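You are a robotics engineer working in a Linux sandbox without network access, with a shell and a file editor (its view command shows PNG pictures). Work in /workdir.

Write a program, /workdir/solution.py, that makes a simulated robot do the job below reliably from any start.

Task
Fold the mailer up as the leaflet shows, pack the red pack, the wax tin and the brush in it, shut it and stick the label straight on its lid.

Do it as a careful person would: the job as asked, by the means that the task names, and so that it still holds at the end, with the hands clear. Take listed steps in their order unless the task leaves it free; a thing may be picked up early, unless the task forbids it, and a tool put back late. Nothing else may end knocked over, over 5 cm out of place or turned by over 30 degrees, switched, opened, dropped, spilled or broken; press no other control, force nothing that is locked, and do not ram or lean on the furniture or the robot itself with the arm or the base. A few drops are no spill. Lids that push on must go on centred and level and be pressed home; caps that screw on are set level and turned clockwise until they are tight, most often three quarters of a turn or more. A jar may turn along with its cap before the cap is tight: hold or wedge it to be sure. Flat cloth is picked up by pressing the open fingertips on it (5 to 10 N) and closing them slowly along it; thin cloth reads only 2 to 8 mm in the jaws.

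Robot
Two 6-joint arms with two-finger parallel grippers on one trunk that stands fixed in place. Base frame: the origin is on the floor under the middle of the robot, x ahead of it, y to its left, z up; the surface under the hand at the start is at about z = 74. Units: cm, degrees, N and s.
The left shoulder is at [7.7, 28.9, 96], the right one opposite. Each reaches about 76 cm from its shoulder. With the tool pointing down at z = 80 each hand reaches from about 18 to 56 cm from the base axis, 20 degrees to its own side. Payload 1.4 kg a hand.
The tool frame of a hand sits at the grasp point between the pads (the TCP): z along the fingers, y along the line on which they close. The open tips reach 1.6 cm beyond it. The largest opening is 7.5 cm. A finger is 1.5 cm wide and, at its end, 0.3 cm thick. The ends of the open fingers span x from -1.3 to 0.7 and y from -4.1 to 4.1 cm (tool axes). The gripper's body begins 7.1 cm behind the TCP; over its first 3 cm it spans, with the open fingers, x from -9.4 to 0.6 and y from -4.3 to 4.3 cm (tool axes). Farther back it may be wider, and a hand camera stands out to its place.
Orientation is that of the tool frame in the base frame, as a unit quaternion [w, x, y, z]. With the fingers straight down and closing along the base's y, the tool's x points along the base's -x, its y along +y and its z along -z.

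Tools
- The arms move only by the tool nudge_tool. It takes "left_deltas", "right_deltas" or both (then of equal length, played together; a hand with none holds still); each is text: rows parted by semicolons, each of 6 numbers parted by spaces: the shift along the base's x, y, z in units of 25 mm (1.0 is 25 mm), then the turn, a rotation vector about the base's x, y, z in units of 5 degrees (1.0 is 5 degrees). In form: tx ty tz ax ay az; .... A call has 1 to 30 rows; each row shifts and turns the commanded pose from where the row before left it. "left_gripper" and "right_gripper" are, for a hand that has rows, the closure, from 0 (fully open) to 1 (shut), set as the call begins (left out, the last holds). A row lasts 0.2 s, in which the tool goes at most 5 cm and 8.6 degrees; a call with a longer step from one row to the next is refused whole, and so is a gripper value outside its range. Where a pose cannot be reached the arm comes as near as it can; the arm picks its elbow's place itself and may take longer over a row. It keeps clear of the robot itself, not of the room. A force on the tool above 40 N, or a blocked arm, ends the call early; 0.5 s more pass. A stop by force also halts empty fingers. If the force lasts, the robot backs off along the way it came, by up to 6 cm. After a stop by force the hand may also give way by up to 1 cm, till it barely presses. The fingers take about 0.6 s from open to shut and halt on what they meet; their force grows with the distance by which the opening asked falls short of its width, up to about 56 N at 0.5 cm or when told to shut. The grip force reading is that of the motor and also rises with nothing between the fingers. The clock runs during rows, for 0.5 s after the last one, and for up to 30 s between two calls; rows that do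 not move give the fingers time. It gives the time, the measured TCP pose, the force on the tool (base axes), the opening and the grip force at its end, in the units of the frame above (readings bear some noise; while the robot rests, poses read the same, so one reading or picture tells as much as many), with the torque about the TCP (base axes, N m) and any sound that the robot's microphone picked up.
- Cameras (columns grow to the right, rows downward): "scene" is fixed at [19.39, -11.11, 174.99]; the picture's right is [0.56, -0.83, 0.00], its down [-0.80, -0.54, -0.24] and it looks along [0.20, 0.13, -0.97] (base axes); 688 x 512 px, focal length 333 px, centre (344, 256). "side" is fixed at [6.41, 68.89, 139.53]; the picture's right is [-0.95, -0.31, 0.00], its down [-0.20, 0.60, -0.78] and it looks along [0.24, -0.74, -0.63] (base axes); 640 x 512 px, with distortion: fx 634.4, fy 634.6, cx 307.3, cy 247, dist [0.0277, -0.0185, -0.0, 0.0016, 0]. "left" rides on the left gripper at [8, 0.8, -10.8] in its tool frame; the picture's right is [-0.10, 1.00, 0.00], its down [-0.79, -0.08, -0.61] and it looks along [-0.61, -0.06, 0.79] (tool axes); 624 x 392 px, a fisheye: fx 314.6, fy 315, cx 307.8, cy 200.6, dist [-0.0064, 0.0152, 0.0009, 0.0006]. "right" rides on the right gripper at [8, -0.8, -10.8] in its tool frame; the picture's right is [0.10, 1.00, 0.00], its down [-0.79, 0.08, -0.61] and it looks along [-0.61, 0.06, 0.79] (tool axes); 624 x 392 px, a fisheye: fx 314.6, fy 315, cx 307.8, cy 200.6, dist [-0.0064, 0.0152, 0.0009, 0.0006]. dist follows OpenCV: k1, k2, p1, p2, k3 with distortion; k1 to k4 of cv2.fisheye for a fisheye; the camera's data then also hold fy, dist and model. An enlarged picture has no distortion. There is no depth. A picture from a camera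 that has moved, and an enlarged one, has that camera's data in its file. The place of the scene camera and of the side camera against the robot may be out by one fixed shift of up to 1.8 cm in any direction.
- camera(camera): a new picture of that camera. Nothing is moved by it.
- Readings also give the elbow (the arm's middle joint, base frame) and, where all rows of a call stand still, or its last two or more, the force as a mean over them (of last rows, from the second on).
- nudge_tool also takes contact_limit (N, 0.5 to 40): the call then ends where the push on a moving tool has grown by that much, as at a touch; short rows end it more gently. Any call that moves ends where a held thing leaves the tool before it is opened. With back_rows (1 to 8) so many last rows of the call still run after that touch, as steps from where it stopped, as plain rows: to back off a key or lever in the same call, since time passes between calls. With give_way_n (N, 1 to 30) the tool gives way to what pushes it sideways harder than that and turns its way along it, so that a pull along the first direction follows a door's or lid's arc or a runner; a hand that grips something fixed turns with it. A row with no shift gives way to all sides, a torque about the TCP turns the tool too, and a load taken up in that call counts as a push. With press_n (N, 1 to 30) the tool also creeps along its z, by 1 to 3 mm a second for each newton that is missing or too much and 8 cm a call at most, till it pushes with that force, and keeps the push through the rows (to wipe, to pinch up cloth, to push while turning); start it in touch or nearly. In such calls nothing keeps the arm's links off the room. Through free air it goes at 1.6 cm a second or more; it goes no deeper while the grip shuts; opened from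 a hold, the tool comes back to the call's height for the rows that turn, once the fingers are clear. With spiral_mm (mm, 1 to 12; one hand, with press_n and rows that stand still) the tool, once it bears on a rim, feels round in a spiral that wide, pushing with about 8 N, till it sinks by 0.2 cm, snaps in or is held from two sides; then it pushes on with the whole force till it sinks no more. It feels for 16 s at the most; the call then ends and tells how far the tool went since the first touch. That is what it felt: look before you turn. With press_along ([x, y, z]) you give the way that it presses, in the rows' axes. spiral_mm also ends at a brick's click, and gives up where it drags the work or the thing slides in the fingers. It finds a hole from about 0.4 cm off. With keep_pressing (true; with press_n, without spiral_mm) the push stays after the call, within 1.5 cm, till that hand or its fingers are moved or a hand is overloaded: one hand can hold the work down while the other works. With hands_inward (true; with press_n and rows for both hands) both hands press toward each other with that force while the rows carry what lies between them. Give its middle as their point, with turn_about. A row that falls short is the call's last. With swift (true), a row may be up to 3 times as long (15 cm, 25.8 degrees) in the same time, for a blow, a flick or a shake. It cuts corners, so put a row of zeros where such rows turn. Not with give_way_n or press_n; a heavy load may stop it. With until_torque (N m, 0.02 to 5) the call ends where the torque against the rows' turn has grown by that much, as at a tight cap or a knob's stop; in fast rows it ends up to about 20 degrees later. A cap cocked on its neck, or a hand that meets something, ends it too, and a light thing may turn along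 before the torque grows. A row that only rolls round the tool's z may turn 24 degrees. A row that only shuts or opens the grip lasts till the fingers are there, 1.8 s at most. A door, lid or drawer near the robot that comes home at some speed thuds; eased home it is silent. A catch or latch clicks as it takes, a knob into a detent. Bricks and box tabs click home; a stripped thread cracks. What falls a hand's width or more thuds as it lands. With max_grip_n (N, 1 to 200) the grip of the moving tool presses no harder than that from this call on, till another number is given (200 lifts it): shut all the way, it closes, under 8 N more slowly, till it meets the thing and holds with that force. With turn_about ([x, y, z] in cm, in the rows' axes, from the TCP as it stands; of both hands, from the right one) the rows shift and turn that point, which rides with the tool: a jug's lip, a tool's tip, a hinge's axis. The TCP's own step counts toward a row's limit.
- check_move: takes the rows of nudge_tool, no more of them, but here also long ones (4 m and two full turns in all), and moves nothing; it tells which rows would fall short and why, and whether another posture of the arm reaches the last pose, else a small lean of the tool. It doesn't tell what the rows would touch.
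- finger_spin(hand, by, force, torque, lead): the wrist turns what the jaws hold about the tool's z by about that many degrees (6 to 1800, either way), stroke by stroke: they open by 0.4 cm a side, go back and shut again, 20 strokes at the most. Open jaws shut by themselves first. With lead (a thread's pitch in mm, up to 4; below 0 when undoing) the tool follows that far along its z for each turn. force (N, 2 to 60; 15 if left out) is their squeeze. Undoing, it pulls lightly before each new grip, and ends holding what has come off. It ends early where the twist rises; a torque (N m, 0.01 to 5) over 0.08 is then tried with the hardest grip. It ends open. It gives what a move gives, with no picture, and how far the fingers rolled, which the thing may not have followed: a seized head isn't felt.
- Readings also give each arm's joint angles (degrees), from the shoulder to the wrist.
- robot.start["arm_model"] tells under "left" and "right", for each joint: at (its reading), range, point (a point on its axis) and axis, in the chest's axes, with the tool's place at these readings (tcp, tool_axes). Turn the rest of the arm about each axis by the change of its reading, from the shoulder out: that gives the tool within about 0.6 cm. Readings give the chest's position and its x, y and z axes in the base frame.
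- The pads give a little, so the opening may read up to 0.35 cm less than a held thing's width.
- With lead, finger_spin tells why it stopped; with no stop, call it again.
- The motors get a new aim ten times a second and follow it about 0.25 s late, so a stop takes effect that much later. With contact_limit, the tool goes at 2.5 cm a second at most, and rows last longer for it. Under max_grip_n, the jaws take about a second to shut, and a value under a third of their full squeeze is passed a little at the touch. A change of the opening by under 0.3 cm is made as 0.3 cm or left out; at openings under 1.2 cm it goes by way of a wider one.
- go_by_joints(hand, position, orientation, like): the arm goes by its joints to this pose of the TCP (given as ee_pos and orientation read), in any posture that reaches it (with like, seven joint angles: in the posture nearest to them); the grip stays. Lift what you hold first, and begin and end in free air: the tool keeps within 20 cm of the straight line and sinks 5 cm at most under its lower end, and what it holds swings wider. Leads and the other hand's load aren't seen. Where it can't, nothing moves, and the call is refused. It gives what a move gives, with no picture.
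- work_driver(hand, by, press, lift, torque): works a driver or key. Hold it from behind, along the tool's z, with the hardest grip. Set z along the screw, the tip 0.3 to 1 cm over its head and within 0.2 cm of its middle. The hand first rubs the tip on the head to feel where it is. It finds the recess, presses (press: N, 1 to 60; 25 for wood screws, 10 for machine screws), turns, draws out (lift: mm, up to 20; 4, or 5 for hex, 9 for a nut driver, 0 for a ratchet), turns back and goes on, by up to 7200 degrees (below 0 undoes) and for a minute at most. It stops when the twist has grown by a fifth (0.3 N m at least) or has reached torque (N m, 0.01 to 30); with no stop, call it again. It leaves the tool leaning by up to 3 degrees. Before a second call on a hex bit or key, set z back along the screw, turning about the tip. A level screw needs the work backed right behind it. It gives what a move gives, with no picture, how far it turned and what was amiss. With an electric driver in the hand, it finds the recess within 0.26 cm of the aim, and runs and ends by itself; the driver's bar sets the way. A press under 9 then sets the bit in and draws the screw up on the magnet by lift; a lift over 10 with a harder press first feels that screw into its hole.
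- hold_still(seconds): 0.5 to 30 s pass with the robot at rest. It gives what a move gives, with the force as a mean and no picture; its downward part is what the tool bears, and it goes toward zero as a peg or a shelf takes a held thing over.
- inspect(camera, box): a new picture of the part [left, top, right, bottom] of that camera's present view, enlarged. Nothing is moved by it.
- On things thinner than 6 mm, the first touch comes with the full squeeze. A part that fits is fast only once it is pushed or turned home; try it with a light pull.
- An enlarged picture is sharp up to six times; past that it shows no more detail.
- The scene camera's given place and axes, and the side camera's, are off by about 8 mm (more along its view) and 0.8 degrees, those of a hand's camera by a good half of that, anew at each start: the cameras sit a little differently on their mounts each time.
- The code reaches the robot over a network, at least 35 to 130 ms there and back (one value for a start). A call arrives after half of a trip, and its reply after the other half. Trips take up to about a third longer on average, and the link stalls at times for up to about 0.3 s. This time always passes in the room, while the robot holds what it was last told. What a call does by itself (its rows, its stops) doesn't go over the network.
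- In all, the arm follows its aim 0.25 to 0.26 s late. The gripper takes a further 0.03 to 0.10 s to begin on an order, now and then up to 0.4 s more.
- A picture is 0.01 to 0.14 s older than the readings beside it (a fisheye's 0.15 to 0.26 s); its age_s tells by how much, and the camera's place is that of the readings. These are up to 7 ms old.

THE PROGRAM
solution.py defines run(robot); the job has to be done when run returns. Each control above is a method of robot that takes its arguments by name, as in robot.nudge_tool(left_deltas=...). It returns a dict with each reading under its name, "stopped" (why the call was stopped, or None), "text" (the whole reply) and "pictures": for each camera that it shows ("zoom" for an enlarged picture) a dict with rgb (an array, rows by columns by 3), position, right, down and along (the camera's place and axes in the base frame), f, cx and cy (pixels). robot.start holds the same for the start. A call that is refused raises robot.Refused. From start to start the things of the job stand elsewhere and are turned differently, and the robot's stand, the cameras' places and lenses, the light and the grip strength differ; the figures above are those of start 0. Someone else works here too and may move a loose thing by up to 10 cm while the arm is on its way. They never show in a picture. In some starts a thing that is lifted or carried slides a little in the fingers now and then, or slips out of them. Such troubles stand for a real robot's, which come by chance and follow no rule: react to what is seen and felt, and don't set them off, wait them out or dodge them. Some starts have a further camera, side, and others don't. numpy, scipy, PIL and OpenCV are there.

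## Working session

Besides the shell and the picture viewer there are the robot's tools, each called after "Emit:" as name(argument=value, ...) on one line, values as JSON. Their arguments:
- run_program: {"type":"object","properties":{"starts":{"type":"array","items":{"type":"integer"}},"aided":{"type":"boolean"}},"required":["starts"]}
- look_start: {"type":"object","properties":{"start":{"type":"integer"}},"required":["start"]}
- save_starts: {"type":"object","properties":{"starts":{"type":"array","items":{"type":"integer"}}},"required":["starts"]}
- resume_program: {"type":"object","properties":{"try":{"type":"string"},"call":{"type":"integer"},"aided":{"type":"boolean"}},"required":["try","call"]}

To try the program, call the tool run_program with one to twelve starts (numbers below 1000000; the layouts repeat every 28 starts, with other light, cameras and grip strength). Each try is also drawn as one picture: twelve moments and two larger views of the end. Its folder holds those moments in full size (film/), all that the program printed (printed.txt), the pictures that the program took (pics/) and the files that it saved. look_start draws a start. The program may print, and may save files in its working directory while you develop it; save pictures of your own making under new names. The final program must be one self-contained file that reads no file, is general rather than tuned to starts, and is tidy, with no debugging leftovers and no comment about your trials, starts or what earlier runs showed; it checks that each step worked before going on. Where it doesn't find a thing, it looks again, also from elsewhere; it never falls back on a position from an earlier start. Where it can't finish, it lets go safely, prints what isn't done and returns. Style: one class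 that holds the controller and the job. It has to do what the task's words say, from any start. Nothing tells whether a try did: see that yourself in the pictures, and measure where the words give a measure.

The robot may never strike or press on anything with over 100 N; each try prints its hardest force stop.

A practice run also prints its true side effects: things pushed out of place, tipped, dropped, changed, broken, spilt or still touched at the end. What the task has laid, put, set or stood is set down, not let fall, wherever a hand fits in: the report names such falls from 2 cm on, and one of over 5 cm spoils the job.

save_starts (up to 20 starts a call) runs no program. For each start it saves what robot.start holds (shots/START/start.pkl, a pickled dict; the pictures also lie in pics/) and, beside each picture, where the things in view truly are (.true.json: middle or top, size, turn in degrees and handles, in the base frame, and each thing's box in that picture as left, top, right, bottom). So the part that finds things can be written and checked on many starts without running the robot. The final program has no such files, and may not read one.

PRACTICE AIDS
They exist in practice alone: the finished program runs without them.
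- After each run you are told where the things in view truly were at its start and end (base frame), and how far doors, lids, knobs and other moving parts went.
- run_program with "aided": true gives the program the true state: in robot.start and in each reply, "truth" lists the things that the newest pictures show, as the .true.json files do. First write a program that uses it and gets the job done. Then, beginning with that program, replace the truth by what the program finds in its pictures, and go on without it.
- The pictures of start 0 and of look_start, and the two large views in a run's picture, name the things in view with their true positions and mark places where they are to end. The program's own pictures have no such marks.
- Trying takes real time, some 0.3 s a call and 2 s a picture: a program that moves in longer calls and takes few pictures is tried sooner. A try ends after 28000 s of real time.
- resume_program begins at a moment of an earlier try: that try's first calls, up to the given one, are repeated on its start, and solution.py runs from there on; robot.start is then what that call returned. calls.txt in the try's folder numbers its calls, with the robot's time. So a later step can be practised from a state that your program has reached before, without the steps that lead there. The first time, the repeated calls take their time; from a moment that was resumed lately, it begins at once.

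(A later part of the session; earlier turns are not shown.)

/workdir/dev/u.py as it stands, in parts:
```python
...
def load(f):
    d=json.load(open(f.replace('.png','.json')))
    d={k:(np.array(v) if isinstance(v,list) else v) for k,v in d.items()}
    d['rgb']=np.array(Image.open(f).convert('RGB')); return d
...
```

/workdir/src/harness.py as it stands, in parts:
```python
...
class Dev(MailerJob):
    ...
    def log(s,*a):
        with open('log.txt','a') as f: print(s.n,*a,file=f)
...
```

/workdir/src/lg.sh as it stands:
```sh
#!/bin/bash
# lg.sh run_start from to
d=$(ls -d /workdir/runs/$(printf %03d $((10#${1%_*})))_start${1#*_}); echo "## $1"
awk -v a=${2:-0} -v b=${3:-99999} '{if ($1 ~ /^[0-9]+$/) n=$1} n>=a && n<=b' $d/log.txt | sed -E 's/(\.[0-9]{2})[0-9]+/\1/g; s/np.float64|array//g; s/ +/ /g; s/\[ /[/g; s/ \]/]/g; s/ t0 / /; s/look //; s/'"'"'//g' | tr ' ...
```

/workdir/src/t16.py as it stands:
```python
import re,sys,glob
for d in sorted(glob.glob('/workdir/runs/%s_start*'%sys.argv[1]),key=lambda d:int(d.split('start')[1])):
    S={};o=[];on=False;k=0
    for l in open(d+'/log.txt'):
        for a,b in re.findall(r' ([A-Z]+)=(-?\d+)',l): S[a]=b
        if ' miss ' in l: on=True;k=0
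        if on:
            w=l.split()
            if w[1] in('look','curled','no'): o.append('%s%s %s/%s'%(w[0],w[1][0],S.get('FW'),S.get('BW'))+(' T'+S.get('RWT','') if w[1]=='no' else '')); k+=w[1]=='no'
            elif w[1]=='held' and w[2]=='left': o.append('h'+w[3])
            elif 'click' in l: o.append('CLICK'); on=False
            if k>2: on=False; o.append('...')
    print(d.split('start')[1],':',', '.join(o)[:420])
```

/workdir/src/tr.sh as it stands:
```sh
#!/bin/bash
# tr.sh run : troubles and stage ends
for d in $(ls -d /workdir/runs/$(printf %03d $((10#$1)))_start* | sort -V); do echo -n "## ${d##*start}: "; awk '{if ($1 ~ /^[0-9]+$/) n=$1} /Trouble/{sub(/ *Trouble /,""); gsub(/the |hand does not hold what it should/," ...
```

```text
truly, at the start (base frame, cm): mailer middle [38.2, 1.7, 74.1], turned -63.0 degrees; red pack middle [37.6, -28.2, 74.8], turned 65.0 degrees; mailer inside top [38.6, 1.8, 74.3], turned -63.0 degrees; wax tin middle [50.3, -29.4, 74.8], turned -32.0 degrees; brush middle [62.6, -26.1, 74.9], turned 84.0 degrees; label middle [56.5, 32.0, 81.5], turned -54.0 degrees; mailer left outer wall middle [32.3, 13.2, 74.1], turned to -0.0 degrees (shut 90.0, open 0.0); mailer left front ear middle [25.1, 8.4, 74.1], turned to -0.0 degrees (shut 90.0, open 0.0); mailer left wall top middle [30.7, 16.3, 74.1], turned to 0.0 degrees (shut 90.0, open 0.0); mailer left inner wall middle [29.2, 19.4, 74.1], turned to 0.0 degrees (shut 90.0, open 0.0); mailer front wall middle [30.4, -2.3, 74.1], turned to 0.0 degrees (shut 90.0, open 0.0); mailer left back ear middle [40.5, 16.3, 74.1], turned to 0.0 degrees (shut 90.0, open 0.0); mailer right front ear middle [36.0, -13.0, 74.1], turned to -0.0 degrees (shut 90.0, open 0.0);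 mailer back wall middle [46.1, 5.7, 74.1], turned to -0.0 degrees (shut 90.0, open 0.0); mailer right inner wall middle [47.3, -16.1, 74.1], turned to 0.0 degrees (shut 90.0, open 0.0); mailer right wall top middle [45.8, -13.0, 74.1], turned to 0.0 degrees (shut 90.0, open 0.0)
truly, at the end (base frame, cm): mailer middle [31.1, -7.6, 74.2], turned -90.0 degrees; red pack middle [50.1, -41.0, 74.8], turned 76.0 degrees; mailer inside top [31.5, -7.6, 74.3], turned -90.0 degrees; wax tin middle [41.1, -29.8, 74.8], turned -34.0 degrees; brush middle [62.6, -26.1, 74.9], turned 84.0 degrees; label middle [56.5, 32.0, 81.5], turned -54.0 degrees; mailer right inner wall middle [31.1, -27.5, 74.2], turned to -0.0 degrees (shut 90.0, open 0.0); mailer right wall top middle [31.1, -24.1, 74.2], turned to 0.1 degrees (shut 90.0, open 0.0); mailer right outer wall middle [31.1, -20.6, 74.2], turned to 0.0 degrees (shut 90.0, open 0.0); mailer right back ear middle [39.8, -19.0, 75.8], turned to 40.4 degrees (shut 90.0, open 0.0); mailer right front ear middle [22.4, -19.6, 74.2], turned to 0.0 degrees (shut 90.0, open 0.0); label feeder middle [59.7, 34.4, 77.7], turned -54.0 degrees; mailer left inner wall middle [31.1, 12.3, 74.2], turned to -0.0 degrees (shut 90.0, open 0.0); mailer right lid wing middle [48.6, -18.7, 74.2], turned to 0.1 degrees (shut 90.0, open 0.0); mailer left wall top middle [31.1, 8.9, 74.2], turned to 0.1 degrees (shut 90.0, open 0.0); mailer left outer wall middle [31.1, 5.4, 74.2], turned to -0.0 degrees (shut 90.0, open 0.0)
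truly, parts that move: mailer left outer wall turns from 90 (shut) to 0 (open) degrees: -0 at the start, -0 to -0 on the way, -0 at the end; mailer left front ear turns from 90 (shut) to 0 (open) degrees: -0 at the start, -0 to -0 on the way, 0 at the end; mailer left wall top turns from 90 (shut) to 0 (open) degrees: 0 at the start, 0 to 0.1 on the way, 0.1 at the end; mailer left inner wall turns from 90 (shut) to 0 (open) degrees: 0 at the start, 0 to 0 on the way, -0 at the end; mailer front wall turns from 90 (shut) to 0 (open) degrees: 0 at the start, 0 to 0 on the way, -0 at the end; mailer left back ear turns from 90 (shut) to 0 (open) degrees: 0 at the start, 0 to 169.7 on the way, 92.4 at the end; mailer right front ear turns from 90 (shut) to 0 (open) degrees: -0 at the start, -0 to -0 on the way, 0 at the end; mailer back wall turns from 90 (shut) to 0 (open) degrees: -0 at the start, -0 to -0 on the way, -0 at the end
Stopped: the right back ear is not folded. Not done: folding the mailer, packing it, shutting it, labelling it.
336 490
{'nudge_tool': 383.6, 'camera': 46.7, 'inspect': 7.1, 'go_by_joints': 14.9, 'tr': 9} 24

start 15: the program ran to its end; ended at 1337 s after 784 calls; force stops 0; side effects: none; picture: runs/128_start15/film.png
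truly, at the start (base frame, cm): mailer middle [33.9, -0.5, 74.1], turned -86.0 degrees; red pack middle [43.0, -28.2, 74.8], turned 28.0 degrees; mailer inside top [34.3, -0.4, 74.3], turned -86.0 degrees; wax tin middle [50.8, -22.3, 74.8], turned -81.0 degrees; brush middle [60.4, -20.0, 74.9], turned 155.0 degrees; label middle [42.4, 31.6, 81.5], turned -95.0 degrees; mailer front wall middle [25.1, -1.0, 74.1], turned to 0.0 degrees (shut 90.0, open 0.0); mailer left front ear middle [24.5, 10.9, 74.1], turned to -0.0 degrees (shut 90.0, open 0.0); mailer left outer wall middle [33.0, 12.5, 74.1], turned to -0.0 degrees (shut 90.0, open 0.0); mailer left wall top middle [32.8, 16.0, 74.1], turned to 0.0 degrees (shut 90.0, open 0.0); mailer right front ear middle [26.0, -13.0, 74.1], turned to -0.0 degrees (shut 90.0, open 0.0); mailer right wall top middle [35.0, -16.9, 74.1], turned to 0.0 degrees (shut 90.0, open 0.0); mailer right inner wall middle [35.2, -20.3, 74.1], turned to 0.0 degrees (shut 90.0, open 0.0); mailer right outer wall middle [34.7, -13.4, 74.1], turned to -0.0 degrees (shut 90.0, open 0.0); mailer back wall middle [42.7, 0.1, 74.1], turned to -0.0 degrees (shut 90.0, open 0.0); mailer left inner wall middle [32.6, 19.4, 74.1], turned to 0.0 degrees (shut 90.0, open 0.0)
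truly, at the end (base frame, cm): mailer middle [40.5, -6.6, 74.1], turned -91.0 degrees; red pack middle [40.3, -2.0, 75.1], turned 94.0 degrees; mailer inside top [40.9, -6.6, 74.3], turned -91.0 degrees; wax tin middle [41.3, -7.1, 75.1], turned -95.0 degrees; brush middle [40.1, -11.4, 75.2], turned 89.0 degrees; label middle [42.4, 31.6, 81.5], turned -95.0 degrees; label feeder middle [46.4, 31.2, 77.7], turned -95.0 degrees; mailer right wall top middle [40.4, -16.1, 80.5], turned to 84.2 degrees (shut 90.0, open 0.0); mailer right front ear middle [37.2, -16.1, 77.2], turned to 89.5 degrees (shut 90.0, open 0.0); mailer right outer wall middle [40.4, -16.4, 77.3], turned to 89.6 degrees (shut 90.0, open 0.0); mailer right inner wall middle [40.4, -15.7, 77.4], turned to 95.1 degrees (shut 90.0, open 0.0); mailer right lid wing middle [40.5, -14.8, 78.0], turned to 103.3 degrees (shut 90.0, open 0.0); mailer right back ear middle [43.5, -16.1, 77.1], turned to 89.5 degrees (shut 90.0, open 0.0); mailer lid middle [40.6, -6.6, 80.2], turned to 91.5 degrees (shut 90.0, open 0.0); mailer front wall middle [34.8, -6.5, 77.3], turned to 89.4 degrees (shut 90.0, open 0.0); mailer tuck flap middle [35.1, -6.5, 77.2], turned to 88.1 degrees (shut 90.0, open 0.0)
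truly, parts that move: mailer front wall turns from 90 (shut) to 0 (open) degrees: 0 at the start, 0 to 152.2 on the way, 89.4 at the end; mailer left front ear turns from 90 (shut) to 0 (open) degrees: -0 at the start, -49.1 to 172 on the way, 89.5 at the end; mailer left outer wall turns from 90 (shut) to 0 (open) degrees: -0 at the start, -0 to 90.4 on the way, 89.6 at the end; mailer left wall top turns from 90 (shut) to 0 (open) degrees: 0 at the start, 0 to 98.3 on the way, 80.3 at the end; mailer right front ear turns from 90 (shut) to 0 (open) degrees: -0 at the start, -49.1 to 172 on the way, 89.5 at the end; mailer right wall top turns from 90 (shut) to 0 (open) degrees: 0 at the start, 0 to 99.4 on the way, 84.2 at the end; mailer right inner wall turns from 90 (shut) to 0 (open) degrees: 0 at the start, 0 to 97.7 on the way, 95.1 at the end; mailer right outer wall turns from 90 (shut) to 0 (open) degrees: -0 at the start, -0 to 90.5 on the way, 89.6 at the end
Stopped: the lid is not shut. Not done: shutting it, labelling it.
784 1533
{'nudge_tool': 1278.2, 'camera': 121.9, 'inspect': 27.1, 'go_by_joints': 44.9, 'tr': 1} 52

start 16: the program ran to its end; ended at 1043 s after 618 calls; force stops 9, the hardest at 52 N; side effects: so mailer right side is still touched; so mailer right inner is still touched; so label feed is still touched; so label is still touched; picture: runs/128_start16/film.png
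truly, at the start (base frame, cm): mailer middle [37.0, -2.8, 74.1], turned -85.0 degrees; red pack middle [53.8, -33.6, 74.8], turned -20.0 degrees; mailer inside top [37.4, -2.7, 74.3], turned -85.0 degrees; wax tin middle [41.9, -31.0, 74.8], turned -118.0 degrees; brush middle [43.6, -39.8, 74.9], turned 23.0 degrees; label middle [43.7, 33.6, 81.5], turned -69.0 degrees; mailer right inner wall middle [38.7, -22.6, 74.1], turned to 0.0 degrees (shut 90.0, open 0.0); mailer right wall top middle [38.4, -19.2, 74.1], turned to 0.0 degrees (shut 90.0, open 0.0); mailer right outer wall middle [38.1, -15.7, 74.1], turned to -0.0 degrees (shut 90.0, open 0.0); mailer left front ear middle [27.3, 8.4, 74.1], turned to -0.0 degrees (shut 90.0, open 0.0); mailer right front ear middle [29.4, -15.5, 74.1], turned to -0.0 degrees (shut 90.0, open 0.0); mailer front wall middle [28.2, -3.6, 74.1], turned to 0.0 degrees (shut 90.0, open 0.0); mailer left outer wall middle [35.8, 10.2, 74.1], turned to -0.0 degrees (shut 90.0, open 0.0); mailer right back ear middle [46.7, -14.0, 74.1], turned to 0.0 degrees (shut 90.0, open 0.0); mailer left wall top middle [35.5, 13.6, 74.1], turned to 0.0 degrees (shut 90.0, open 0.0); mailer left inner wall middle [35.2, 17.1, 74.1], turned to 0.0 degrees (shut 90.0, open 0.0)
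truly, at the end (base frame, cm): mailer middle [39.2, -1.5, 74.2], turned -89.0 degrees; red pack middle [53.8, -33.6, 74.8], turned -20.0 degrees; mailer inside top [39.6, -1.5, 74.4], turned -89.0 degrees; wax tin middle [65.3, -35.3, 74.8], turned -102.0 degrees; brush middle [52.7, -47.4, 74.9], turned 68.0 degrees; label middle [43.7, 33.4, 81.4], turned -69.0 degrees; mailer right front ear middle [36.3, -11.1, 77.2], turned to 89.5 degrees (shut 90.0, open 0.0); mailer right inner wall middle [39.4, -10.8, 77.5], turned to 99.1 degrees (shut 90.0, open 0.0); mailer right outer wall middle [39.4, -11.4, 77.3], turned to 89.7 degrees (shut 90.0, open 0.0); mailer right wall top middle [39.4, -11.1, 80.5], turned to 81.3 degrees (shut 90.0, open 0.0); mailer right back ear middle [42.7, -11.0, 77.3], turned to 89.5 degrees (shut 90.0, open 0.0); mailer left inner wall middle [38.8, 18.4, 74.4], turned to -0.0 degrees (shut 90.0, open 0.0); mailer left wall top middle [38.9, 14.9, 74.3], turned to 0.2 degrees (shut 90.0, open 0.0); mailer front wall middle [33.6, -1.7, 77.3], turned to 90.1 degrees (shut 90.0, open 0.0); mailer right lid wing middle [45.9, -12.5, 86.0], turned to -0.3 degrees (shut 90.0, open 0.0); mailer back wall middle [45.1, -1.4, 77.4], turned to 86.5 degrees (shut 90.0, open 0.0)
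truly, parts that move: mailer right inner wall turns from 90 (shut) to 0 (open) degrees: 0 at the start, 0 to 110.8 on the way, 99.1 at the end; mailer right wall top turns from 90 (shut) to 0 (open) degrees: 0 at the start, 0 to 99.2 on the way, 81.3 at the end; mailer right outer wall turns from 90 (shut) to 0 (open) degrees: -0 at the start, -0.1 to 90.5 on the way, 89.7 at the end; mailer left front ear turns from 90 (shut) to 0 (open) degrees: -0 at the start, -48.3 to 172 on the way, 89.7 at the end; mailer right front ear turns from 90 (shut) to 0 (open) degrees: -0 at the start, -48.3 to 172 on the way, 89.5 at the end; mailer front wall turns from 90 (shut) to 0 (open) degrees: 0 at the start, 0 to 152 on the way, 90.1 at the end; mailer left outer wall turns from 90 (shut) to 0 (open) degrees: -0 at the start, -0 to 8.8 on the way, 0.7 at the end; mailer right back ear turns from 90 (shut) to 0 (open) degrees: 0 at the start, 0 to 172 on the way, 89.5 at the end
FAILED RuntimeError('too many troubles') [('go', 2077), ('run', 1987), ('fold_up', 1707), ('retry', 1270), ('fold_left_side', 1698), ('fold_side', 1620), ('curl_side', 1576), ('go', 936), ('move', 787), ('play', 805), ('settle', 822), ('send', 2062), ('send', 762), ('_init', 2068)]
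{'nudge_tool': 1046.4, 'camera': 90.3, 'inspect': 20.4, 'go_by_joints': 48.0, 'tr': 11} 53

start 17: the program ran to its end; ended at 1635 s after 1014 calls; force stops 1, the hardest at 45 N; side effects: none; picture: runs/128_start17/film.png
truly, at the start (base frame, cm): mailer middle [32.8, 17.3, 74.1], turned -73.0 degrees; red pack middle [42.9, -16.6, 74.8], turned 66.0 degrees; mailer inside top [33.2, 17.4, 74.3], turned -73.0 degrees; wax tin middle [50.8, -2.6, 74.8], turned -151.0 degrees; brush middle [51.4, -17.9, 74.9], turned 176.0 degrees; label middle [46.1, 45.8, 81.5], turned -92.0 degrees; mailer left outer wall middle [29.1, 29.7, 74.1], turned to -0.0 degrees (shut 90.0, open 0.0); mailer left wall top middle [28.1, 33.1, 74.1], turned to 0.0 degrees (shut 90.0, open 0.0); mailer left front ear middle [21.1, 26.3, 74.1], turned to -0.0 degrees (shut 90.0, open 0.0); mailer left back ear middle [37.6, 31.3, 74.1], turned to 0.0 degrees (shut 90.0, open 0.0); mailer left inner wall middle [27.1, 36.4, 74.1], turned to 0.0 degrees (shut 90.0, open 0.0); mailer front wall middle [24.4, 14.8, 74.1], turned to 0.0 degrees (shut 90.0, open 0.0); mailer back wall middle [41.3, 19.9, 74.1], turned to -0.0 degrees (shut 90.0, open 0.0); mailer left lid wing middle [46.4, 32.9, 74.1], turned to 0.0 degrees (shut 90.0, open 0.0); mailer lid middle [49.5, 22.4, 74.1], turned to -0.0 degrees (shut 90.0, open 0.0); mailer right outer wall middle [36.6, 4.9, 74.1], turned to -0.0 degrees (shut 90.0, open 0.0)
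truly, at the end (base frame, cm): mailer middle [45.4, -5.2, 74.1], turned -117.0 degrees; red pack middle [47.2, -1.0, 75.1], turned 66.0 degrees; wax tin middle [45.6, -5.4, 76.0], turned 147.0 degrees; brush middle [43.1, -9.6, 75.2], turned 61.0 degrees; label middle [40.5, -18.8, 74.1], turned 29.0 degrees; label feeder middle [50.1, 45.7, 77.7], turned -92.0 degrees; mailer right wall top middle [41.0, -13.7, 80.4], turned to 91.3 degrees (shut 90.0, open 0.0); mailer right outer wall middle [40.9, -14.0, 77.3], turned to 89.6 degrees (shut 90.0, open 0.0); mailer right back ear middle [43.8, -15.1, 77.1], turned to 89.5 degrees (shut 90.0, open 0.0); mailer right inner wall middle [41.2, -13.4, 77.3], turned to 88.1 degrees (shut 90.0, open 0.0); mailer right front ear middle [38.2, -12.2, 77.2], turned to 89.5 degrees (shut 90.0, open 0.0); mailer right lid wing middle [41.7, -12.5, 78.0], turned to 103.2 degrees (shut 90.0, open 0.0); mailer lid middle [45.4, -5.2, 80.2], turned to 91.2 degrees (shut 90.0, open 0.0); mailer back wall middle [50.3, -7.8, 77.3], turned to 91.2 degrees (shut 90.0, open 0.0); mailer left front ear middle [46.9, 4.7, 77.2], turned to 89.5 degrees (shut 90.0, open 0.0); mailer tuck flap middle [40.6, -2.8, 77.2], turned to 88.4 degrees (shut 90.0, open 0.0)
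truly, parts that move: mailer left outer wall turns from 90 (shut) to 0 (open) degrees: -0 at the start, -0 to 90.5 on the way, 89.6 at the end; mailer left wall top turns from 90 (shut) to 0 (open) degrees: 0 at the start, 0 to 99.5 on the way, 80.4 at the end; mailer left front ear turns from 90 (shut) to 0 (open) degrees: -0 at the start, -44.3 to 172 on the way, 89.5 at the end; mailer left back ear turns from 90 (shut) to 0 (open) degrees: 0 at the start, 0 to 172 on the way, 89.5 at the end; mailer left inner wall turns from 90 (shut) to 0 (open) degrees: 0 at the start, 0 to 100.2 on the way, 98.8 at the end; mailer front wall turns from 90 (shut) to 0 (open) degrees: 0 at the start, 0 to 151 on the way, 89.2 at the end; mailer back wall turns from 90 (shut) to 0 (open) degrees: -0 at the start, -0.1 to 91.2 on the way, 91.2 at the end; mailer left lid wing turns from 90 (shut) to 0 (open) degrees: 0 at the start, 0 to 172 on the way, 97.4 at the end
Stopped: the label is not on the lid. Not done: labelling it.
1014 1933
{'nudge_tool': 1639.8, 'camera': 134.3, 'inspect': 27.3, 'go_by_joints': 53.2, 'tr': 7} 69

start 18: the program ran to its end; ended at 1848 s after 1060 calls; force stops 0; side effects: none; picture: runs/128_start18/film.png
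truly, at the start (base frame, cm): mailer middle [22.3, -2.9, 74.1], turned -100.0 degrees; red pack middle [41.8, -22.2, 74.8], turned 131.0 degrees; mailer inside top [22.7, -2.9, 74.3], turned -100.0 degrees; wax tin middle [30.6, -28.8, 74.8], turned 38.0 degrees; brush middle [40.4, -34.5, 74.9], turned -9.0 degrees; label middle [39.9, 27.7, 81.5], turned -55.0 degrees; mailer left back ear middle [32.9, 7.4, 74.1], turned to 0.0 degrees (shut 90.0, open 0.0); mailer back wall middle [31.0, -4.4, 74.1], turned to -0.0 degrees (shut 90.0, open 0.0); mailer left outer wall middle [24.6, 9.9, 74.1], turned to -0.0 degrees (shut 90.0, open 0.0); mailer right inner wall middle [18.8, -22.5, 74.1], turned to 0.0 degrees (shut 90.0, open 0.0); mailer left wall top middle [25.2, 13.4, 74.1], turned to 0.0 degrees (shut 90.0, open 0.0); mailer right back ear middle [28.7, -16.2, 74.1], turned to 0.0 degrees (shut 90.0, open 0.0); mailer right wall top middle [19.4, -19.1, 74.1], turned to 0.0 degrees (shut 90.0, open 0.0); mailer left front ear middle [15.9, 10.5, 74.1], turned to -0.0 degrees (shut 90.0, open 0.0); mailer front wall middle [13.6, -1.3, 74.1], turned to 0.0 degrees (shut 90.0, open 0.0); mailer left inner wall middle [25.8, 16.7, 74.1], turned to 0.0 degrees (shut 90.0, open 0.0)
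truly, at the end (base frame, cm): mailer middle [39.2, -4.2, 74.1], turned -91.0 degrees; red pack middle [24.6, -34.1, 74.8], turned 77.0 degrees; mailer inside top [39.6, -4.2, 74.3], turned -91.0 degrees; wax tin middle [52.5, -46.2, 74.8], turned 116.0 degrees; brush middle [62.6, -46.4, 74.9], turned -108.0 degrees; label middle [39.9, 27.7, 81.5], turned -55.0 degrees; label feeder middle [43.2, 30.1, 77.7], turned -55.0 degrees; mailer right lid wing middle [44.9, -15.4, 86.0], turned to 0.1 degrees (shut 90.0, open 0.0); mailer right wall top middle [39.0, -13.7, 80.5], turned to 86.2 degrees (shut 90.0, open 0.0); mailer right front ear middle [35.8, -13.7, 77.2], turned to 89.5 degrees (shut 90.0, open 0.0); mailer right outer wall middle [39.0, -14.1, 77.3], turned to 89.6 degrees (shut 90.0, open 0.0); mailer right inner wall middle [39.0, -13.4, 77.4], turned to 93.1 degrees (shut 90.0, open 0.0); mailer right back ear middle [42.2, -13.8, 77.2], turned to 89.5 degrees (shut 90.0, open 0.0); mailer left lid wing middle [45.2, 6.7, 86.0], turned to 0.1 degrees (shut 90.0, open 0.0); mailer tuck flap middle [45.3, -4.3, 94.2], turned to 0.0 degrees (shut 90.0, open 0.0); mailer left wall top middle [39.3, 5.3, 80.5], turned to 80.4 degrees (shut 90.0, open 0.0)
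truly, parts that move: mailer left back ear turns from 90 (shut) to 0 (open) degrees: 0 at the start, 0 to 172 on the way, 89.5 at the end; mailer back wall turns from 90 (shut) to 0 (open) degrees: -0 at the start, -0.1 to 89.2 on the way, 89.2 at the end; mailer left outer wall turns from 90 (shut) to 0 (open) degrees: -0 at the start, -0.1 to 90.5 on the way, 89.6 at the end; mailer right inner wall turns from 90 (shut) to 0 (open) degrees: 0 at the start, 0 to 102.2 on the way, 93.1 at the end; mailer left wall top turns from 90 (shut) to 0 (open) degrees: 0 at the start, 0 to 98.9 on the way, 80.4 at the end; mailer right back ear turns from 90 (shut) to 0 (open) degrees: 0 at the start, 0 to 168.1 on the way, 89.5 at the end; mailer right wall top turns from 90 (shut) to 0 (open) degrees: 0 at the start, 0 to 98.9 on the way, 86.2 at the end; mailer left front ear turns from 90 (shut) to 0 (open) degrees: -0 at the start, -25.5 to 172 on the way, 89.5 at the end
Stopped: the red pack could not be moved. Not done: packing it, shutting it, labelling it.
1060 1911
{'nudge_tool': 1606.9, 'camera': 131.5, 'inspect': 24.5, 'go_by_joints': 63.8, 'tr': 2} 75

start 20: the program ran to its end; ended at 1347 s after 792 calls; force stops 0; side effects: none; picture: runs/128_start20/film.png
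truly, at the start (base frame, cm): mailer middle [37.8, 13.5, 74.1], turned -96.0 degrees; red pack middle [40.6, -23.8, 74.8], turned 87.0 degrees; mailer inside top [38.2, 13.4, 74.3], turned -96.0 degrees; wax tin middle [25.3, -16.5, 74.8], turned 71.0 degrees; brush middle [52.8, -10.7, 74.9], turned 165.0 degrees; label middle [47.8, 43.6, 81.5], turned -81.0 degrees; mailer right inner wall middle [35.6, -6.3, 74.1], turned to 0.0 degrees (shut 90.0, open 0.0); mailer right wall top middle [36.0, -2.9, 74.1], turned to 0.0 degrees (shut 90.0, open 0.0); mailer right outer wall middle [36.4, 0.5, 74.1], turned to -0.0 degrees (shut 90.0, open 0.0); mailer right front ear middle [27.9, 2.4, 74.1], turned to -0.0 degrees (shut 90.0, open 0.0); mailer right back ear middle [45.1, 0.6, 74.1], turned to 0.0 degrees (shut 90.0, open 0.0); mailer front wall middle [29.0, 14.4, 74.1], turned to 0.0 degrees (shut 90.0, open 0.0); mailer right lid wing middle [54.0, 0.6, 74.1], turned to 0.0 degrees (shut 90.0, open 0.0); mailer left front ear middle [30.4, 26.3, 74.1], turned to -0.0 degrees (shut 90.0, open 0.0); mailer back wall middle [46.5, 12.5, 74.1], turned to -0.0 degrees (shut 90.0, open 0.0); mailer left outer wall middle [39.1, 26.4, 74.1], turned to -0.0 degrees (shut 90.0, open 0.0)
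truly, at the end (base frame, cm): mailer middle [40.7, -4.8, 74.1], turned -88.0 degrees; red pack middle [40.7, 0.8, 75.1], turned 95.0 degrees; mailer inside top [41.1, -4.8, 74.3], turned -88.0 degrees; wax tin middle [40.8, -4.1, 75.1], turned -14.0 degrees; brush middle [41.0, -9.5, 75.2], turned 91.0 degrees; label middle [41.2, -4.8, 80.4], turned -88.0 degrees; label feeder middle [51.8, 44.3, 77.7], turned -81.0 degrees; mailer right wall top middle [41.0, -14.3, 80.5], turned to 83.2 degrees (shut 90.0, open 0.0); mailer right front ear middle [37.8, -14.4, 77.2], turned to 89.5 degrees (shut 90.0, open 0.0); mailer right outer wall middle [41.0, -14.6, 77.3], turned to 89.6 degrees (shut 90.0, open 0.0); mailer right inner wall middle [41.0, -13.9, 77.4], turned to 96.1 degrees (shut 90.0, open 0.0); mailer right lid wing middle [41.1, -12.9, 78.0], turned to 103.2 degrees (shut 90.0, open 0.0); mailer right back ear middle [44.1, -14.2, 77.1], turned to 89.5 degrees (shut 90.0, open 0.0); mailer lid middle [40.7, -4.8, 80.2], turned to 91.2 degrees (shut 90.0, open 0.0); mailer front wall middle [35.0, -5.0, 77.3], turned to 89.2 degrees (shut 90.0, open 0.0); mailer tuck flap middle [35.3, -5.0, 77.2], turned to 88.4 degrees (shut 90.0, open 0.0)
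truly, parts that move: mailer right inner wall turns from 90 (shut) to 0 (open) degrees: 0 at the start, 0 to 98.1 on the way, 96.1 at the end; mailer right wall top turns from 90 (shut) to 0 (open) degrees: 0 at the start, -0.1 to 99.4 on the way, 83.2 at the end; mailer right outer wall turns from 90 (shut) to 0 (open) degrees: -0 at the start, -0 to 90.5 on the way, 89.6 at the end; mailer right front ear turns from 90 (shut) to 0 (open) degrees: -0 at the start, -37.6 to 172 on the way, 89.5 at the end; mailer right back ear turns from 90 (shut) to 0 (open) degrees: 0 at the start, 0 to 170.5 on the way, 89.5 at the end; mailer front wall turns from 90 (shut) to 0 (open) degrees: 0 at the start, 0 to 149.3 on the way, 89.2 at the end; mailer right lid wing turns from 90 (shut) to 0 (open) degrees: 0 at the start, 0 to 172 on the way, 103.2 at the end; mailer left front ear turns from 90 (shut) to 0 (open) degrees: -0 at the start, -37.6 to 172 on the way, 89.5 at the end
792 1555
{'nudge_tool': 1306.9, 'camera': 120.7, 'tr': 1, 'inspect': 21.6, 'go_by_joints': 41.5} 53
```

```bash
cd /workdir/src; ./tr.sh 128 | sed -E 's/stopped in row [0-9]+ \((left|right) hand\): force on tool pas+\.\.send/FORCE/g; s/fold_(right|left)_side fold_side //g; s/[0-9]+ MEASURING\|[0-9]+ FINDING//' | cut -c1-600
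```

```text
## 0: |612 FOLDING|715 PACKING|869 lid is not shut insist|
## 2: |667 FOLDING|736 PACKING|843 SHUTTING|909 LABELLING|
## 4:  right arm cannot reach [46. 3. 87.] travel||472 FOLDING|540 PACKING|693 lid is not shut insist|
## 9: |689 right side is not locked fold_right_side|720 right take_ear|1014 right side is not locked fold_right_side|1193 right hand out of reach, approached as far as ar..send|1193 STOP 127.0 157.0 [curl_side go move]|1204 right hand out of reach, approached as far as ar..send|1204 STOP 127.0 156.0 [curl_side go move]|1213 right side is not locked fold_right_side|
## 11:  right arm cannot reach [49. 0. 87.] travel||621 right side is not locked fold_right_side|651 right take_ear|948 right side is not locked fold_right_side|1242 right side is not locked fold_right_side|
## 12: |471 FOLDING|548 PACKING|563 left pinch_wing|674 SHUTTING|746 LABELLING|
## 13: |167 right hand out of reach, approached as far as ar..send|167 STOP 107.0 70.0 [insist step nip jaws move]|188 right hand out of reach, approached as far as ar..send|188 STOP 107.0 71.0 [insist step nip jaws move]|209 right hand out of reach, approached as far as ar..send|209 STOP 107.0 74.0 [insist step nip jaws move]|230 right hand out of reach, approached as far as ar..send|230 STOP 106.0 76.0 [insist step nip jaws move]|251 right hand out of reach, approached as far as ar..send|251 STOP 105.0 76.0 [insist step nip jaws move]|273 right hand out of reach, approached as far as ar..sen
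## 15: |543 FOLDING|625 PACKING|774 lid is not shut insist|
## 16: |482 FORCE|487 STOP 126.0 126.0 [fold_side curl_side go move play]|494 FORCE|499 STOP 126.0 126.0 [fold_side curl_side go move play]|506 FORCE|511 STOP 125.0 126.0 [fold_side curl_side go move play]|518 FORCE|523 STOP 127.0 126.0 [fold_side curl_side go move play]|530 left side is not locked fold_left_side|549 FORCE|552 STOP 127.0 126.0 [fold_side curl_side go move play]|559 FORCE|564 STOP 127.0 126.0 [fold_side curl_side go move play]|571 FORCE|576 STOP 127.0 126.0 [fold_side curl_side go move play]|583 FORCE|587 STOP 127.0 126.0 [fold_side curl_side go move play]|594 left side is not 
## 17: |297 FORCE|298 STOP 98.0 20.0 [insist step sweep_front go move]|521 FOLDING|586 PACKING|691 SHUTTING|708 left hand out of reach, approached as far as arm..osend|708 STOP 54.0 96.0 [label retry step lay_label travel]|710 left hand out of reach, approached as far as arm..send|710 STOP 54.0 96.0 [label retry step lay_label travel]|712 left hand out of reach, approached as far as arm..send|712 STOP 54.0 96.0 [label retry step lay_label travel]|818 label is not on lid retry|920 label is not on lid retry|1004 label is not on lid retry|
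## 18: |769 FOLDING|912 red pack could not be moved retry|1048 red pack could not be moved retry|
## 20:  right arm cannot reach [47. 7. 87.] travel||553 FOLDING|616 PACKING|723 SHUTTING|790 LABELLING|
```

```bash
cd /workdir/src; ./lg.sh 128_9 490 600 | cut -c1-1500; ./lg.sh 128_11 420 520 | cut -c1-1500; ./lg.sh 128_13 140 190 | cut -c1-1200; ./lg.sh 128_16 465 490 | cut -c1-700; ./lg.sh 128_17 691 715 | cut -c1-1200
```

```text
## 128_9
496 [41.8 1.3 -0.5] BW=88 RBE=87 BW?84/88|496 miss 87 3.23|500 [41.7 1.2 -1.5] BW=92 BW?88/92|500 miss 90.23 -0.65|504 held left 0.2|511 [41.7 1.2 -2.5] LBE=91 LFE=92|520 curled 0.21 0.0 [41.7 1.4 -1.5] RBE=90 RIW=94 RLW=-4 ROW=90 RWT=34|534 held right 1.47|535 squeezed 0.92|539 no click 0.21 0.9 [42. 1.8 -1.5] RFE=90 RIW=119 RWT=60|543 held right 1.35|544 squeezed 0.88|548 no click 0.2 0.88 [42. 1.9 -1.5] |552 held right 1.3|553 squeezed 0.87|557 no click 0.2 0.84 [42. 2. -1.5] |566 [41.9 1.5 -1.5] RIW=75 RLW=-1 ROW=52 RWT=35|575 held right 1.4|576 squeezed 0.92|580 no click 0.21 0.9 [42.1 2. -0.5] RIW=119 ROW=90 RWT=61|584 held right 1.31|585 squeezed 0.89|589 no click 0.2 0.88 [42.1 1.9 -0.5] |593 held right 1.28|594 squeezed 0.87|598 no click 0.2 0.86 [42.2 2.1 -1.5] |
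## 128_11
420 level 50.0|420 held right 0.21|427 [39.3 2.5 1.2] BW=85 RBE=88|427 miss 87 4.05|431 [39.3 2.5 1.2] t1 BW=92 BW?87/92|431 miss 91.05 0.03|435 held left 0.21|442 [39.4 2.4 0.2] LBE=91 LFE=91|451 curled 0.21 0.0 [39.4 2.7 0.2] RBE=90 RIW=91 RLW=-4 ROW=90 RWT=36|466 held right 1.46|467 squeezed 0.92|471 no click 0.21 0.88 [39.7 3.1 0.2] RFE=90 RIW=119 RWT=60|475 held right 1.4|476 squeezed 0.91|480 no click 0.21 0.88 [39.7 3.1 0.2] LFE=93|484 held right 1.26|485 squeezed 0.9|489 no click 0.21 0.87 [39.8 3.2 1.2] |498 [39.7 2.7 1.2] LFE=91 RIW=74 RLW=-2 ROW=52 RWT=35|507 held right 1.39|508 squeezed 0.92|512 no click 0.21 0.88 [39.8 3.3 1.2] LFE=93 RIW=119 ROW=90 RWT=61|516 held right 1.33|517 squeezed 0.9|
## 128_13
141 [32.3 -1.7 0.7] LBE=16|155 [32.3 -1.7 0.7] LBE=93|163 touch -0.75 -0.70 0.23|164 nip right back ear -0.78|167 SHORT 1 (row 1: the arm cant take that pose from this posture; short by 0.0 cm and 7.0 degrees)| Trouble right hand out of reach, approached as far as the arm can row 1 (row 1: the arm cant take that pose send|167 STOP 107.0 70.0 [insist, step, nip, jaws, move]|178 [32.2 -2.2 0.7] RBE=16 RBE?-0/16|184 touch -1.0 -0.94 0.18|185 nip right back ear -1.03|188 SHORT 1 (row 1: the arm cant take that pose from this posture; short by 0.0 cm and 6.0 degrees)| Trouble right hand out of reach, approached as far as the arm can row 1 (row 1: the arm cant take that pose send|188 STOP 107.0 71.0 [insist, step, nip, jaws, move]|
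## 128_16
467 [38.5 -2.2 0.4] RFE=90 RIW=100 RWT=80|474 [38.5 -2.2 0.4] |477 held right 0.85|482 [38.5 -2.1 0.4] | Trouble stopped in row 2 (left hand): the force on the tool passed its limit at 43 N (the readings are from send|487 STOP 126.0 126.0 [fold_side, curl_side, go, move, play]|
## 128_17
691 [40.6 -6.4 4.] L=91 RLW=103 TF=88|691 DONE shutting it|693 label plan left 1 15 60 40 [40.65 -6.24 4.47]|698 under 4.0 1.79 [40.6 -6.4 4.] |702 pinched 0.02 1.79 [40.6 -6.4 4.] |707 peeled 0.02 1.79 [40.6 -6.4 4.] |708 SHORT arm can row 19 (row 19: the arm would meet the other arm; short by 1.6 cm and 1.0 degrees)| Trouble left hand out of reach, approached as far as the arm can row 19 (row 19: the arm would meet the othe send|708 STOP 54.0 96.0 [label, retry, step, lay_label, travel]|710 SHORT e arm can row 1 (row 1: the arm would meet the other arm; short by 2.3 cm and 2.0 degrees)| Trouble left hand out of reach, approached as far as the arm can row 1 (row 1: the arm would meet the other send|710 STOP 54.0 96.0 [label, retry, step, lay_label, travel]|712 SHORT e arm can row 1 (row 1: the arm would meet the other arm; short by 2.4 cm and 2.0 degrees)| Trouble left hand out of reach, approached as far as the arm can row 1 (row 1: the arm would meet the other send|712 STOP 54.0 96.0 [label, retry, step, lay_label, travel]|714 SHORT e arm can row 1 (row 1: the arm would meet the other arm; short by 0.4 cm and 1.0 degrees)|
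```

```bash
cd /workdir/src && python3 t16.py 128 | cut -c1-170; sed -n 15,148p sight.py
```

```text
0 : h0.22, 519l 85/89, 528c 85/89, CLICK
2 : 557l 84/91, h0.2, 569l 87/91, 578c 87/91, 597n 87/91 T74, CLICK
4 : h0.2, 382l 86/88, 391c 86/88, CLICK
9 : 500l 85/92, h0.2, 511l 85/92, 520c 85/92, 539n 85/92 T60, 548n 85/92 T60, 557n 85/92 T60, ..., 781l 80/92, h0.21, 793l 80/92, 802c 80/92, 819n 92/92 T33, 829n 86/92 T
11 : 431l 91/92, h0.21, 442l 91/92, 451c 91/92, 471n 91/92 T60, 480n 91/92 T60, 489n 91/92 T60, ..., 709l 91/90, h0.21, 722l 91/90, 731c 91/90, 748n 91/90 T36, 758n 91/90
12 : 369l 87/89, h0.2, 380l 87/89, 389c 87/89, CLICK
13 : 
15 : 438l 90/90, 442l 90/88, h0.21, 453l 90/88, 462c 90/88, CLICK
16 : h0.21, 432l 90/86, 441c 90/86, CLICK
17 : 416l 89/90, h0.21, 427l 89/90, 437c 89/90, CLICK
18 : h0.21, 659l 86/86, 668c 86/86, 689n 86/86 T78, CLICK
20 : h0.2, 460l 89/89, 469c 89/89, CLICK
def make_view(picture, camera, hidden=()):
    """A picture with its colours measured against the table's, and `card`: 1 on cardboard, -1 off it, 0 where unsure."""
    rgb = cv2.GaussianBlur(picture["rgb"].astype(np.float32), (0, 0), 0.8) + 8
    some = rgb[::4, ::4].reshape(-1, 3)
    plain = some[np.ptp(np.log(some), axis=1) < 0.24]
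    plain = plain[plain[:, 1] > max(70, 0.5 * np.percentile(some[:, 0], 95))]
    red, green, blue = np.moveaxis(rgb / (np.median(plain, 0) if len(plain) > 100 else np.percentile(some[:, 0], 95)), 2, 0)
    card = np.clip(np.log(red / blue) / 0.23 - 1, -1, 1)
    sure = (np.abs(np.log(red * blue / green ** 2) + 0.1) < 0.35) & (red > np.where(card > 0, 0.2, 0.55))
    view = SimpleNamespace(picture=picture, camera=camera, red=red, green=green, blue=blue, maps={},
                           card=(card * sure).astype(np.float32), seen=np.ones(card.shape, np.float32))
    if picture.get("model") == "fisheye":
        view.seen = cv2.circle(0 * view.seen, (int(picture["cx"]), int(picture["cy"])), int(picture["f"]), 1, -1)
    for points in hidden:
        view.seen[solid_mask(view, points) > 0] = 0
    view.card *= np.maximum(view.seen, (card > 0) & (red > 0.45))
    return view


@lru_cache(None)
def panel_rim(name):
    """Points around a panel of the flat blank, each followed by one just outside, one farther along and one above."""
    outline = PANELS[name].outline
    if cv2.contourArea(outline.astype(np.float32), True) < 0:
        outline = outline[::-1]
    rim = []
    for a, b in zip(outline, np.roll(outline, -1, 0)):
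        along = np.r_[unit(b - a), 0]
        for point in np.linspace(a, b, int(np.linalg.norm(b - a) / 0.6) + 1, endpoint=False):
            rim.append(np.r_[point, CARD / 2] + CARD / 2 * np.array([0 * UP, np.cross(along, UP), along, UP]))
    return np.array(rim)


def mailer_rims(folds):
    return np.vstack([carry(panel_frame(name, folds), panel_rim(name)) for name in PANELS])


def mailer_mask(view, pixels):
    mask = np.zeros(view.card.shape, np.uint8)
    for outline in np.split(pixels, np.cumsum([len(panel_rim(name)) for name in PANELS])[:-1]):
        fill(mask, outline)
    return mask


def covered(evidence, mask):
    return cv2.mean(evidence, mask)[0] * cv2.countNonZero(mask)


def pixel_size(view, point):
    return np.linalg.norm(point - view.camera[:3, 3]) / view.picture["f"]


def mailer_score(views, frame, rims):
    """Square centimetres of cardboard, less those of other things, that the mailer would cover in the views."""
    points = carry(frame, rims[:, 0])
    return sum(covered(view.card, mailer_mask(view, project(view.picture, view.camera, points))) * pixel_size(view, frame[:3, 3]) ** 2
               for view in views)


def find_edges(view, camera, rims, reach):
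    """For the rim points on the silhouette, how many pixels farther out the cardboard really ends."""
    pixels = project(view.picture, camera, rims)
    out, along, above = np.moveaxis(pixels[:, 1:] - pixels[:, :1], 1, 0)
    normals = unit(along[:, ::-1] * (1, -1))
    normals *= np.sign((normals * out).sum(1))[:, None]
    facing = np.sign(((rims[:, 3] - rims[:, 0]) * (camera[:3, 3] - rims[:, 0])).sum(1))
    pixels = pixels[:, 0] + above * facing[:, None]
    mask = mailer_mask(view, pixels).astype(np.float32)
    chosen = np.flatnonzero((sample(1 - mask, pixels[:, None] + normals[:, None] * vec(3, 6)[:, None]).min(1) > 0.9)
                            & (sample(mask, pixels - 4 * normals) > 0.9))
    offsets = np.arange(-reach - 4, reach + 4.1, 0.5)
    profiles = sample(view.card, pixels[chosen, None] + normals[chosen, None] * offsets[:, None])
    windows = np.lib.stride_tricks.sliding_window_view(profiles, 17, axis=1)
    strength = np.minimum(windows[..., :4].mean(2), -windows[..., -4:].mean(2)) + 0.25 * (windows[..., 6] - windows[..., 10])
    best = (strength - 0.1 * np.abs(offsets[8:-8]) / reach).argmax(1)
    found = strength.max(1) > 0.6
    windows = windows[np.arange(len(best)), best][found]
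    high, low = windows[:, :3].mean(1), windows[:, -3:].mean(1)
    misses = offsets[best[found]] - 0.25 + 0.5 * (windows.sum(1) - 17 * low) / np.maximum(high - low, 0.5)
    telling = (np.abs(profiles[:, [0, -1]]).min(1) > 0.5) | found
    return chosen[found], normals[chosen[found]], misses, telling.sum()


def fit_outline(views, model, spread, reaches=(1.2, 0.8, 0.5, 0.3, 0.25)):
    """Fit the terms of `model(view, terms)`, which gives a camera pose and rim points, to the cardboard's edges."""
    terms, prior = np.zeros(len(spread)), np.diag(np.asarray(spread, float) ** -2)
    for reach in reaches:
        slopes, misses, telling = [], [], 0
        for view in views:
            camera, rims = model(view, terms)
            size = pixel_size(view, rims[:60, 0].mean(0))
            chosen, normals, miss, count = find_edges(view, camera, rims, max(2, round(reach / size)))
            models = [model(view, terms + step) for step in np.vstack([0 * terms, 0.01 * np.eye(len(terms))])]
            across = np.array([(project(view.picture, camera, rims[chosen, 0]) * normals).sum(1) for camera, rims in models])
            slopes.append((across[1:] - across[0]).T / 0.01 * size)
            misses.append(miss * size)
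            telling += count
        slopes, misses, step = np.vstack(slopes), np.concatenate(misses), 0 * terms
        for _ in range(5):
            weighted = slopes.T / (1 + ((misses - slopes @ step) / (reach / 3)) ** 2) / 0.15 ** 2
            step = np.linalg.solve(weighted @ slopes + prior, weighted @ misses - prior @ terms)
        terms = terms + step
    return SimpleNamespace(terms=terms, weight=weighted @ slopes, count=len(misses), share=len(misses) / max(telling, 1))


def place_camera(view, rims, doubt):
    """Where a camera must be to see the mailer as it does, with its aim in doubt by some degrees."""
    points, outside = rims[::4, 0], rims[::4, 0] + 8 * (rims[::4, 1] - rims[::4, 0])
    free = sample(mailer_mask(view, project(view.picture, view.camera, rims[:, 0])), project(view.picture, view.camera, outside)) == 0
    pairs = np.array([points + 0.6 * (points - outside), points - 0.6 * (points - outside)])[:, free]
    soft = cv2.GaussianBlur(view.card, (0, 0), 3)
    steps = np.linspace(-doubt, doubt, 2 * int(min(doubt + 2, 6)) + 1)
    cameras = [view.camera @ pose(rotation=turn(angles)) for angles in block(steps, steps, steps[::2])]
    start = max(cameras, key=lambda camera: vec(1, -1) @ sample(soft, project(view.picture, camera, pairs)).sum(1))
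    fit = fit_outline([view], lambda view, terms: (shifted(start, terms), rims), np.repeat([1.2, doubt / 2], 3), (1.5, 1.2, 0.8, 0.5, 0.3, 0.25))
    fit.camera = shifted(start, fit.terms)
    return fit


def search_mailer(views, places, folds):
    """The place near one of those given at which the mailer's shape best covers the cardboard in the views."""
    rims = mailer_rims(folds)

    def score(place):
        return mailer_score(views, on_table(*place), rims)

    return max((climb(score, start, (2, 2, 8)) for start in sorted(places, key=score)[-4:]), key=lambda found: found[1])[0]


def fit_mailer(views, places, folds, loose):
    """The mailer's place and folds in the views; the `loose` folds may be at any angle, the others are nearly known."""
    folds, place = dict(folds), places[0]
    for starts in (places, None):
        place = search_mailer(views, [place] if starts is None else starts, folds)
```

```bash
cd /workdir/src && cat > t17.py <<'EOF'
from lib import *
import re,warnings; warnings.simplefilter('ignore')
for run in sys.argv[1:]:
  for d in sorted(glob.glob('/workdir/runs/%s_start*'%run),key=lambda d:int(d.split('start')[1])):
    L=open(d+'/log.txt').read().split('\n'); o=[]
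    I=[i for i,l in enumerate(L) if ' miss ' in l]
    if not I: continue
    I=[i for i in I if i<I[0]+8]; nxt=[l for l in L[I[-1]+1:] if ' look ' in l][0]
    for l in [L[i] for i in I]+[nxt]:
        n=int(l.split()[0]); S=pickle.load(open(d+'/state%d.pkl'%n,'rb')); F=S['folds']; T=S['truth']
        o.append('%s: %.1f/%.1f (l%.0f b%.1f)'%(l.split()[2][:4] if 'miss' in l else 'held',F['back wall'],T['mailer back wall']['now'],F['lid'],F['base']))
    print(d.split('/')[-1][:3],d.split('start')[1],' | '.join(o))
EOF
python3 t17.py 120 128
```

```text
120 0 87: 81.9/87.8 (l0 b1.3) | 92.0: 86.8/92.4 (l-0 b0.1) | held: 89.8/92.4 (l-0 b-0.4)
120 1 87: 85.7/86.9 (l-0 b0.0) | held: 85.0/87.0 (l-1 b-0.6)
120 2 87: 83.5/88.2 (l1 b0.2) | 90.4: 86.1/91.8 (l0 b-0.0) | held: 90.0/92.0 (l0 b-0.1)
120 4 87: 85.4/86.6 (l-0 b0.3) | 88.5: 88.2/89.8 (l-0 b-0.1) | held: 88.4/89.9 (l-1 b-0.2)
120 5 87: 84.1/85.6 (l-0 b0.8) | 89.9: 87.8/89.8 (l-0 b0.2) | held: 87.3/89.9 (l-0 b-0.1)
120 6 87: 85.5/86.4 (l-1 b0.1) | held: 85.5/86.5 (l-1 b-0.2)
120 7 87: 84.1/84.8 (l-0 b0.7) | 89.9: 87.6/89.2 (l0 b-0.2) | held: 88.0/89.2 (l-0 b-0.1)
120 8 87: 85.7/87.1 (l0 b0.1) | held: 85.2/87.3 (l0 b-0.2)
120 10 87: 85.3/85.8 (l-0 b0.9) | 88.6: 88.7/89.0 (l-0 b0.9) | 87.0: 87.0/87.6 (l-0 b0.8) | held: 85.9/87.6 (l-0 b-0.2)
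120 11 87: 82.9/85.0 (l0 b-1.0) | 91.1: 88.7/91.1 (l0 b0.7) | 89.4: 86.9/89.4 (l-0 b0.9) | held: 88.4/89.4 (l-0 b-0.2)
120 14 87: 82.1/86.2 (l-0 b0.9) | 91.8: 84.0/91.6 (l-1 b0.2) | 94.9: 86.8/91.6 (l-1 b-0.3) | held: 90.7/92.4 (l-1 b-0.4)
120 19 87: 78.1/87.1 (l-0 b0.5) | 92.0: 83.7/92.4 (l-1 b0.2) | 95.3: 88.4/92.5 (l-1 b-0.5) | held: 91.1/92.5 (l-1 b0.1)
128 0 87: 86.0/89.1 (l1 b0.0) | held: 86.4/89.2 (l0 b-0.1)
128 2 87: 85.0/88.5 (l1 b0.2) | 88.9: 88.1/90.6 (l-2 b-0.1) | held: 90.7/90.8 (l-2 b0.3)
128 4 87: 86.2/88.2 (l-1 b-0.2) | held: 87.0/88.4 (l-1 b-0.2)
128 9 87: 83.8/87.8 (l0 b-1.8) | 90.2: 87.7/91.7 (l0 b-1.4) | held: 89.3/91.8 (l-0 b-0.2)
128 11 87: 82.9/85.1 (l1 b-1.7) | 91.0: 87.0/91.6 (l-0 b0.7) | held: 88.5/91.8 (l-0 b-0.6)
128 12 87: 84.7/86.1 (l0 b-0.2) | 89.3: 86.9/88.7 (l0 b-0.6) | held: 86.9/88.6 (l0 b-0.1)
128 15 87: 84.4/85.6 (l-0 b-0.3) | 89.6: 89.2/90.1 (l-0 b0.2) | 87.4: 86.5/87.9 (l-0 b-0.0) | held: 86.9/88.0 (l-0 b-0.3)
128 16 87: 85.8/85.8 (l0 b1.0) | held: 84.6/86.3 (l-0 b-0.2)
128 17 87: 84.4/85.5 (l-0 b0.1) | 89.5: 88.4/89.8 (l0 b-0.2) | held: 88.2/89.9 (l0 b-0.3)
128 18 87: 85.7/85.8 (l-1 b-0.1) | held: 85.5/86.0 (l-1 b-0.2)
128 20 87: 86.5/89.3 (l-1 b-1.0) | held: 87.9/89.7 (l-1 b-0.2)
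```

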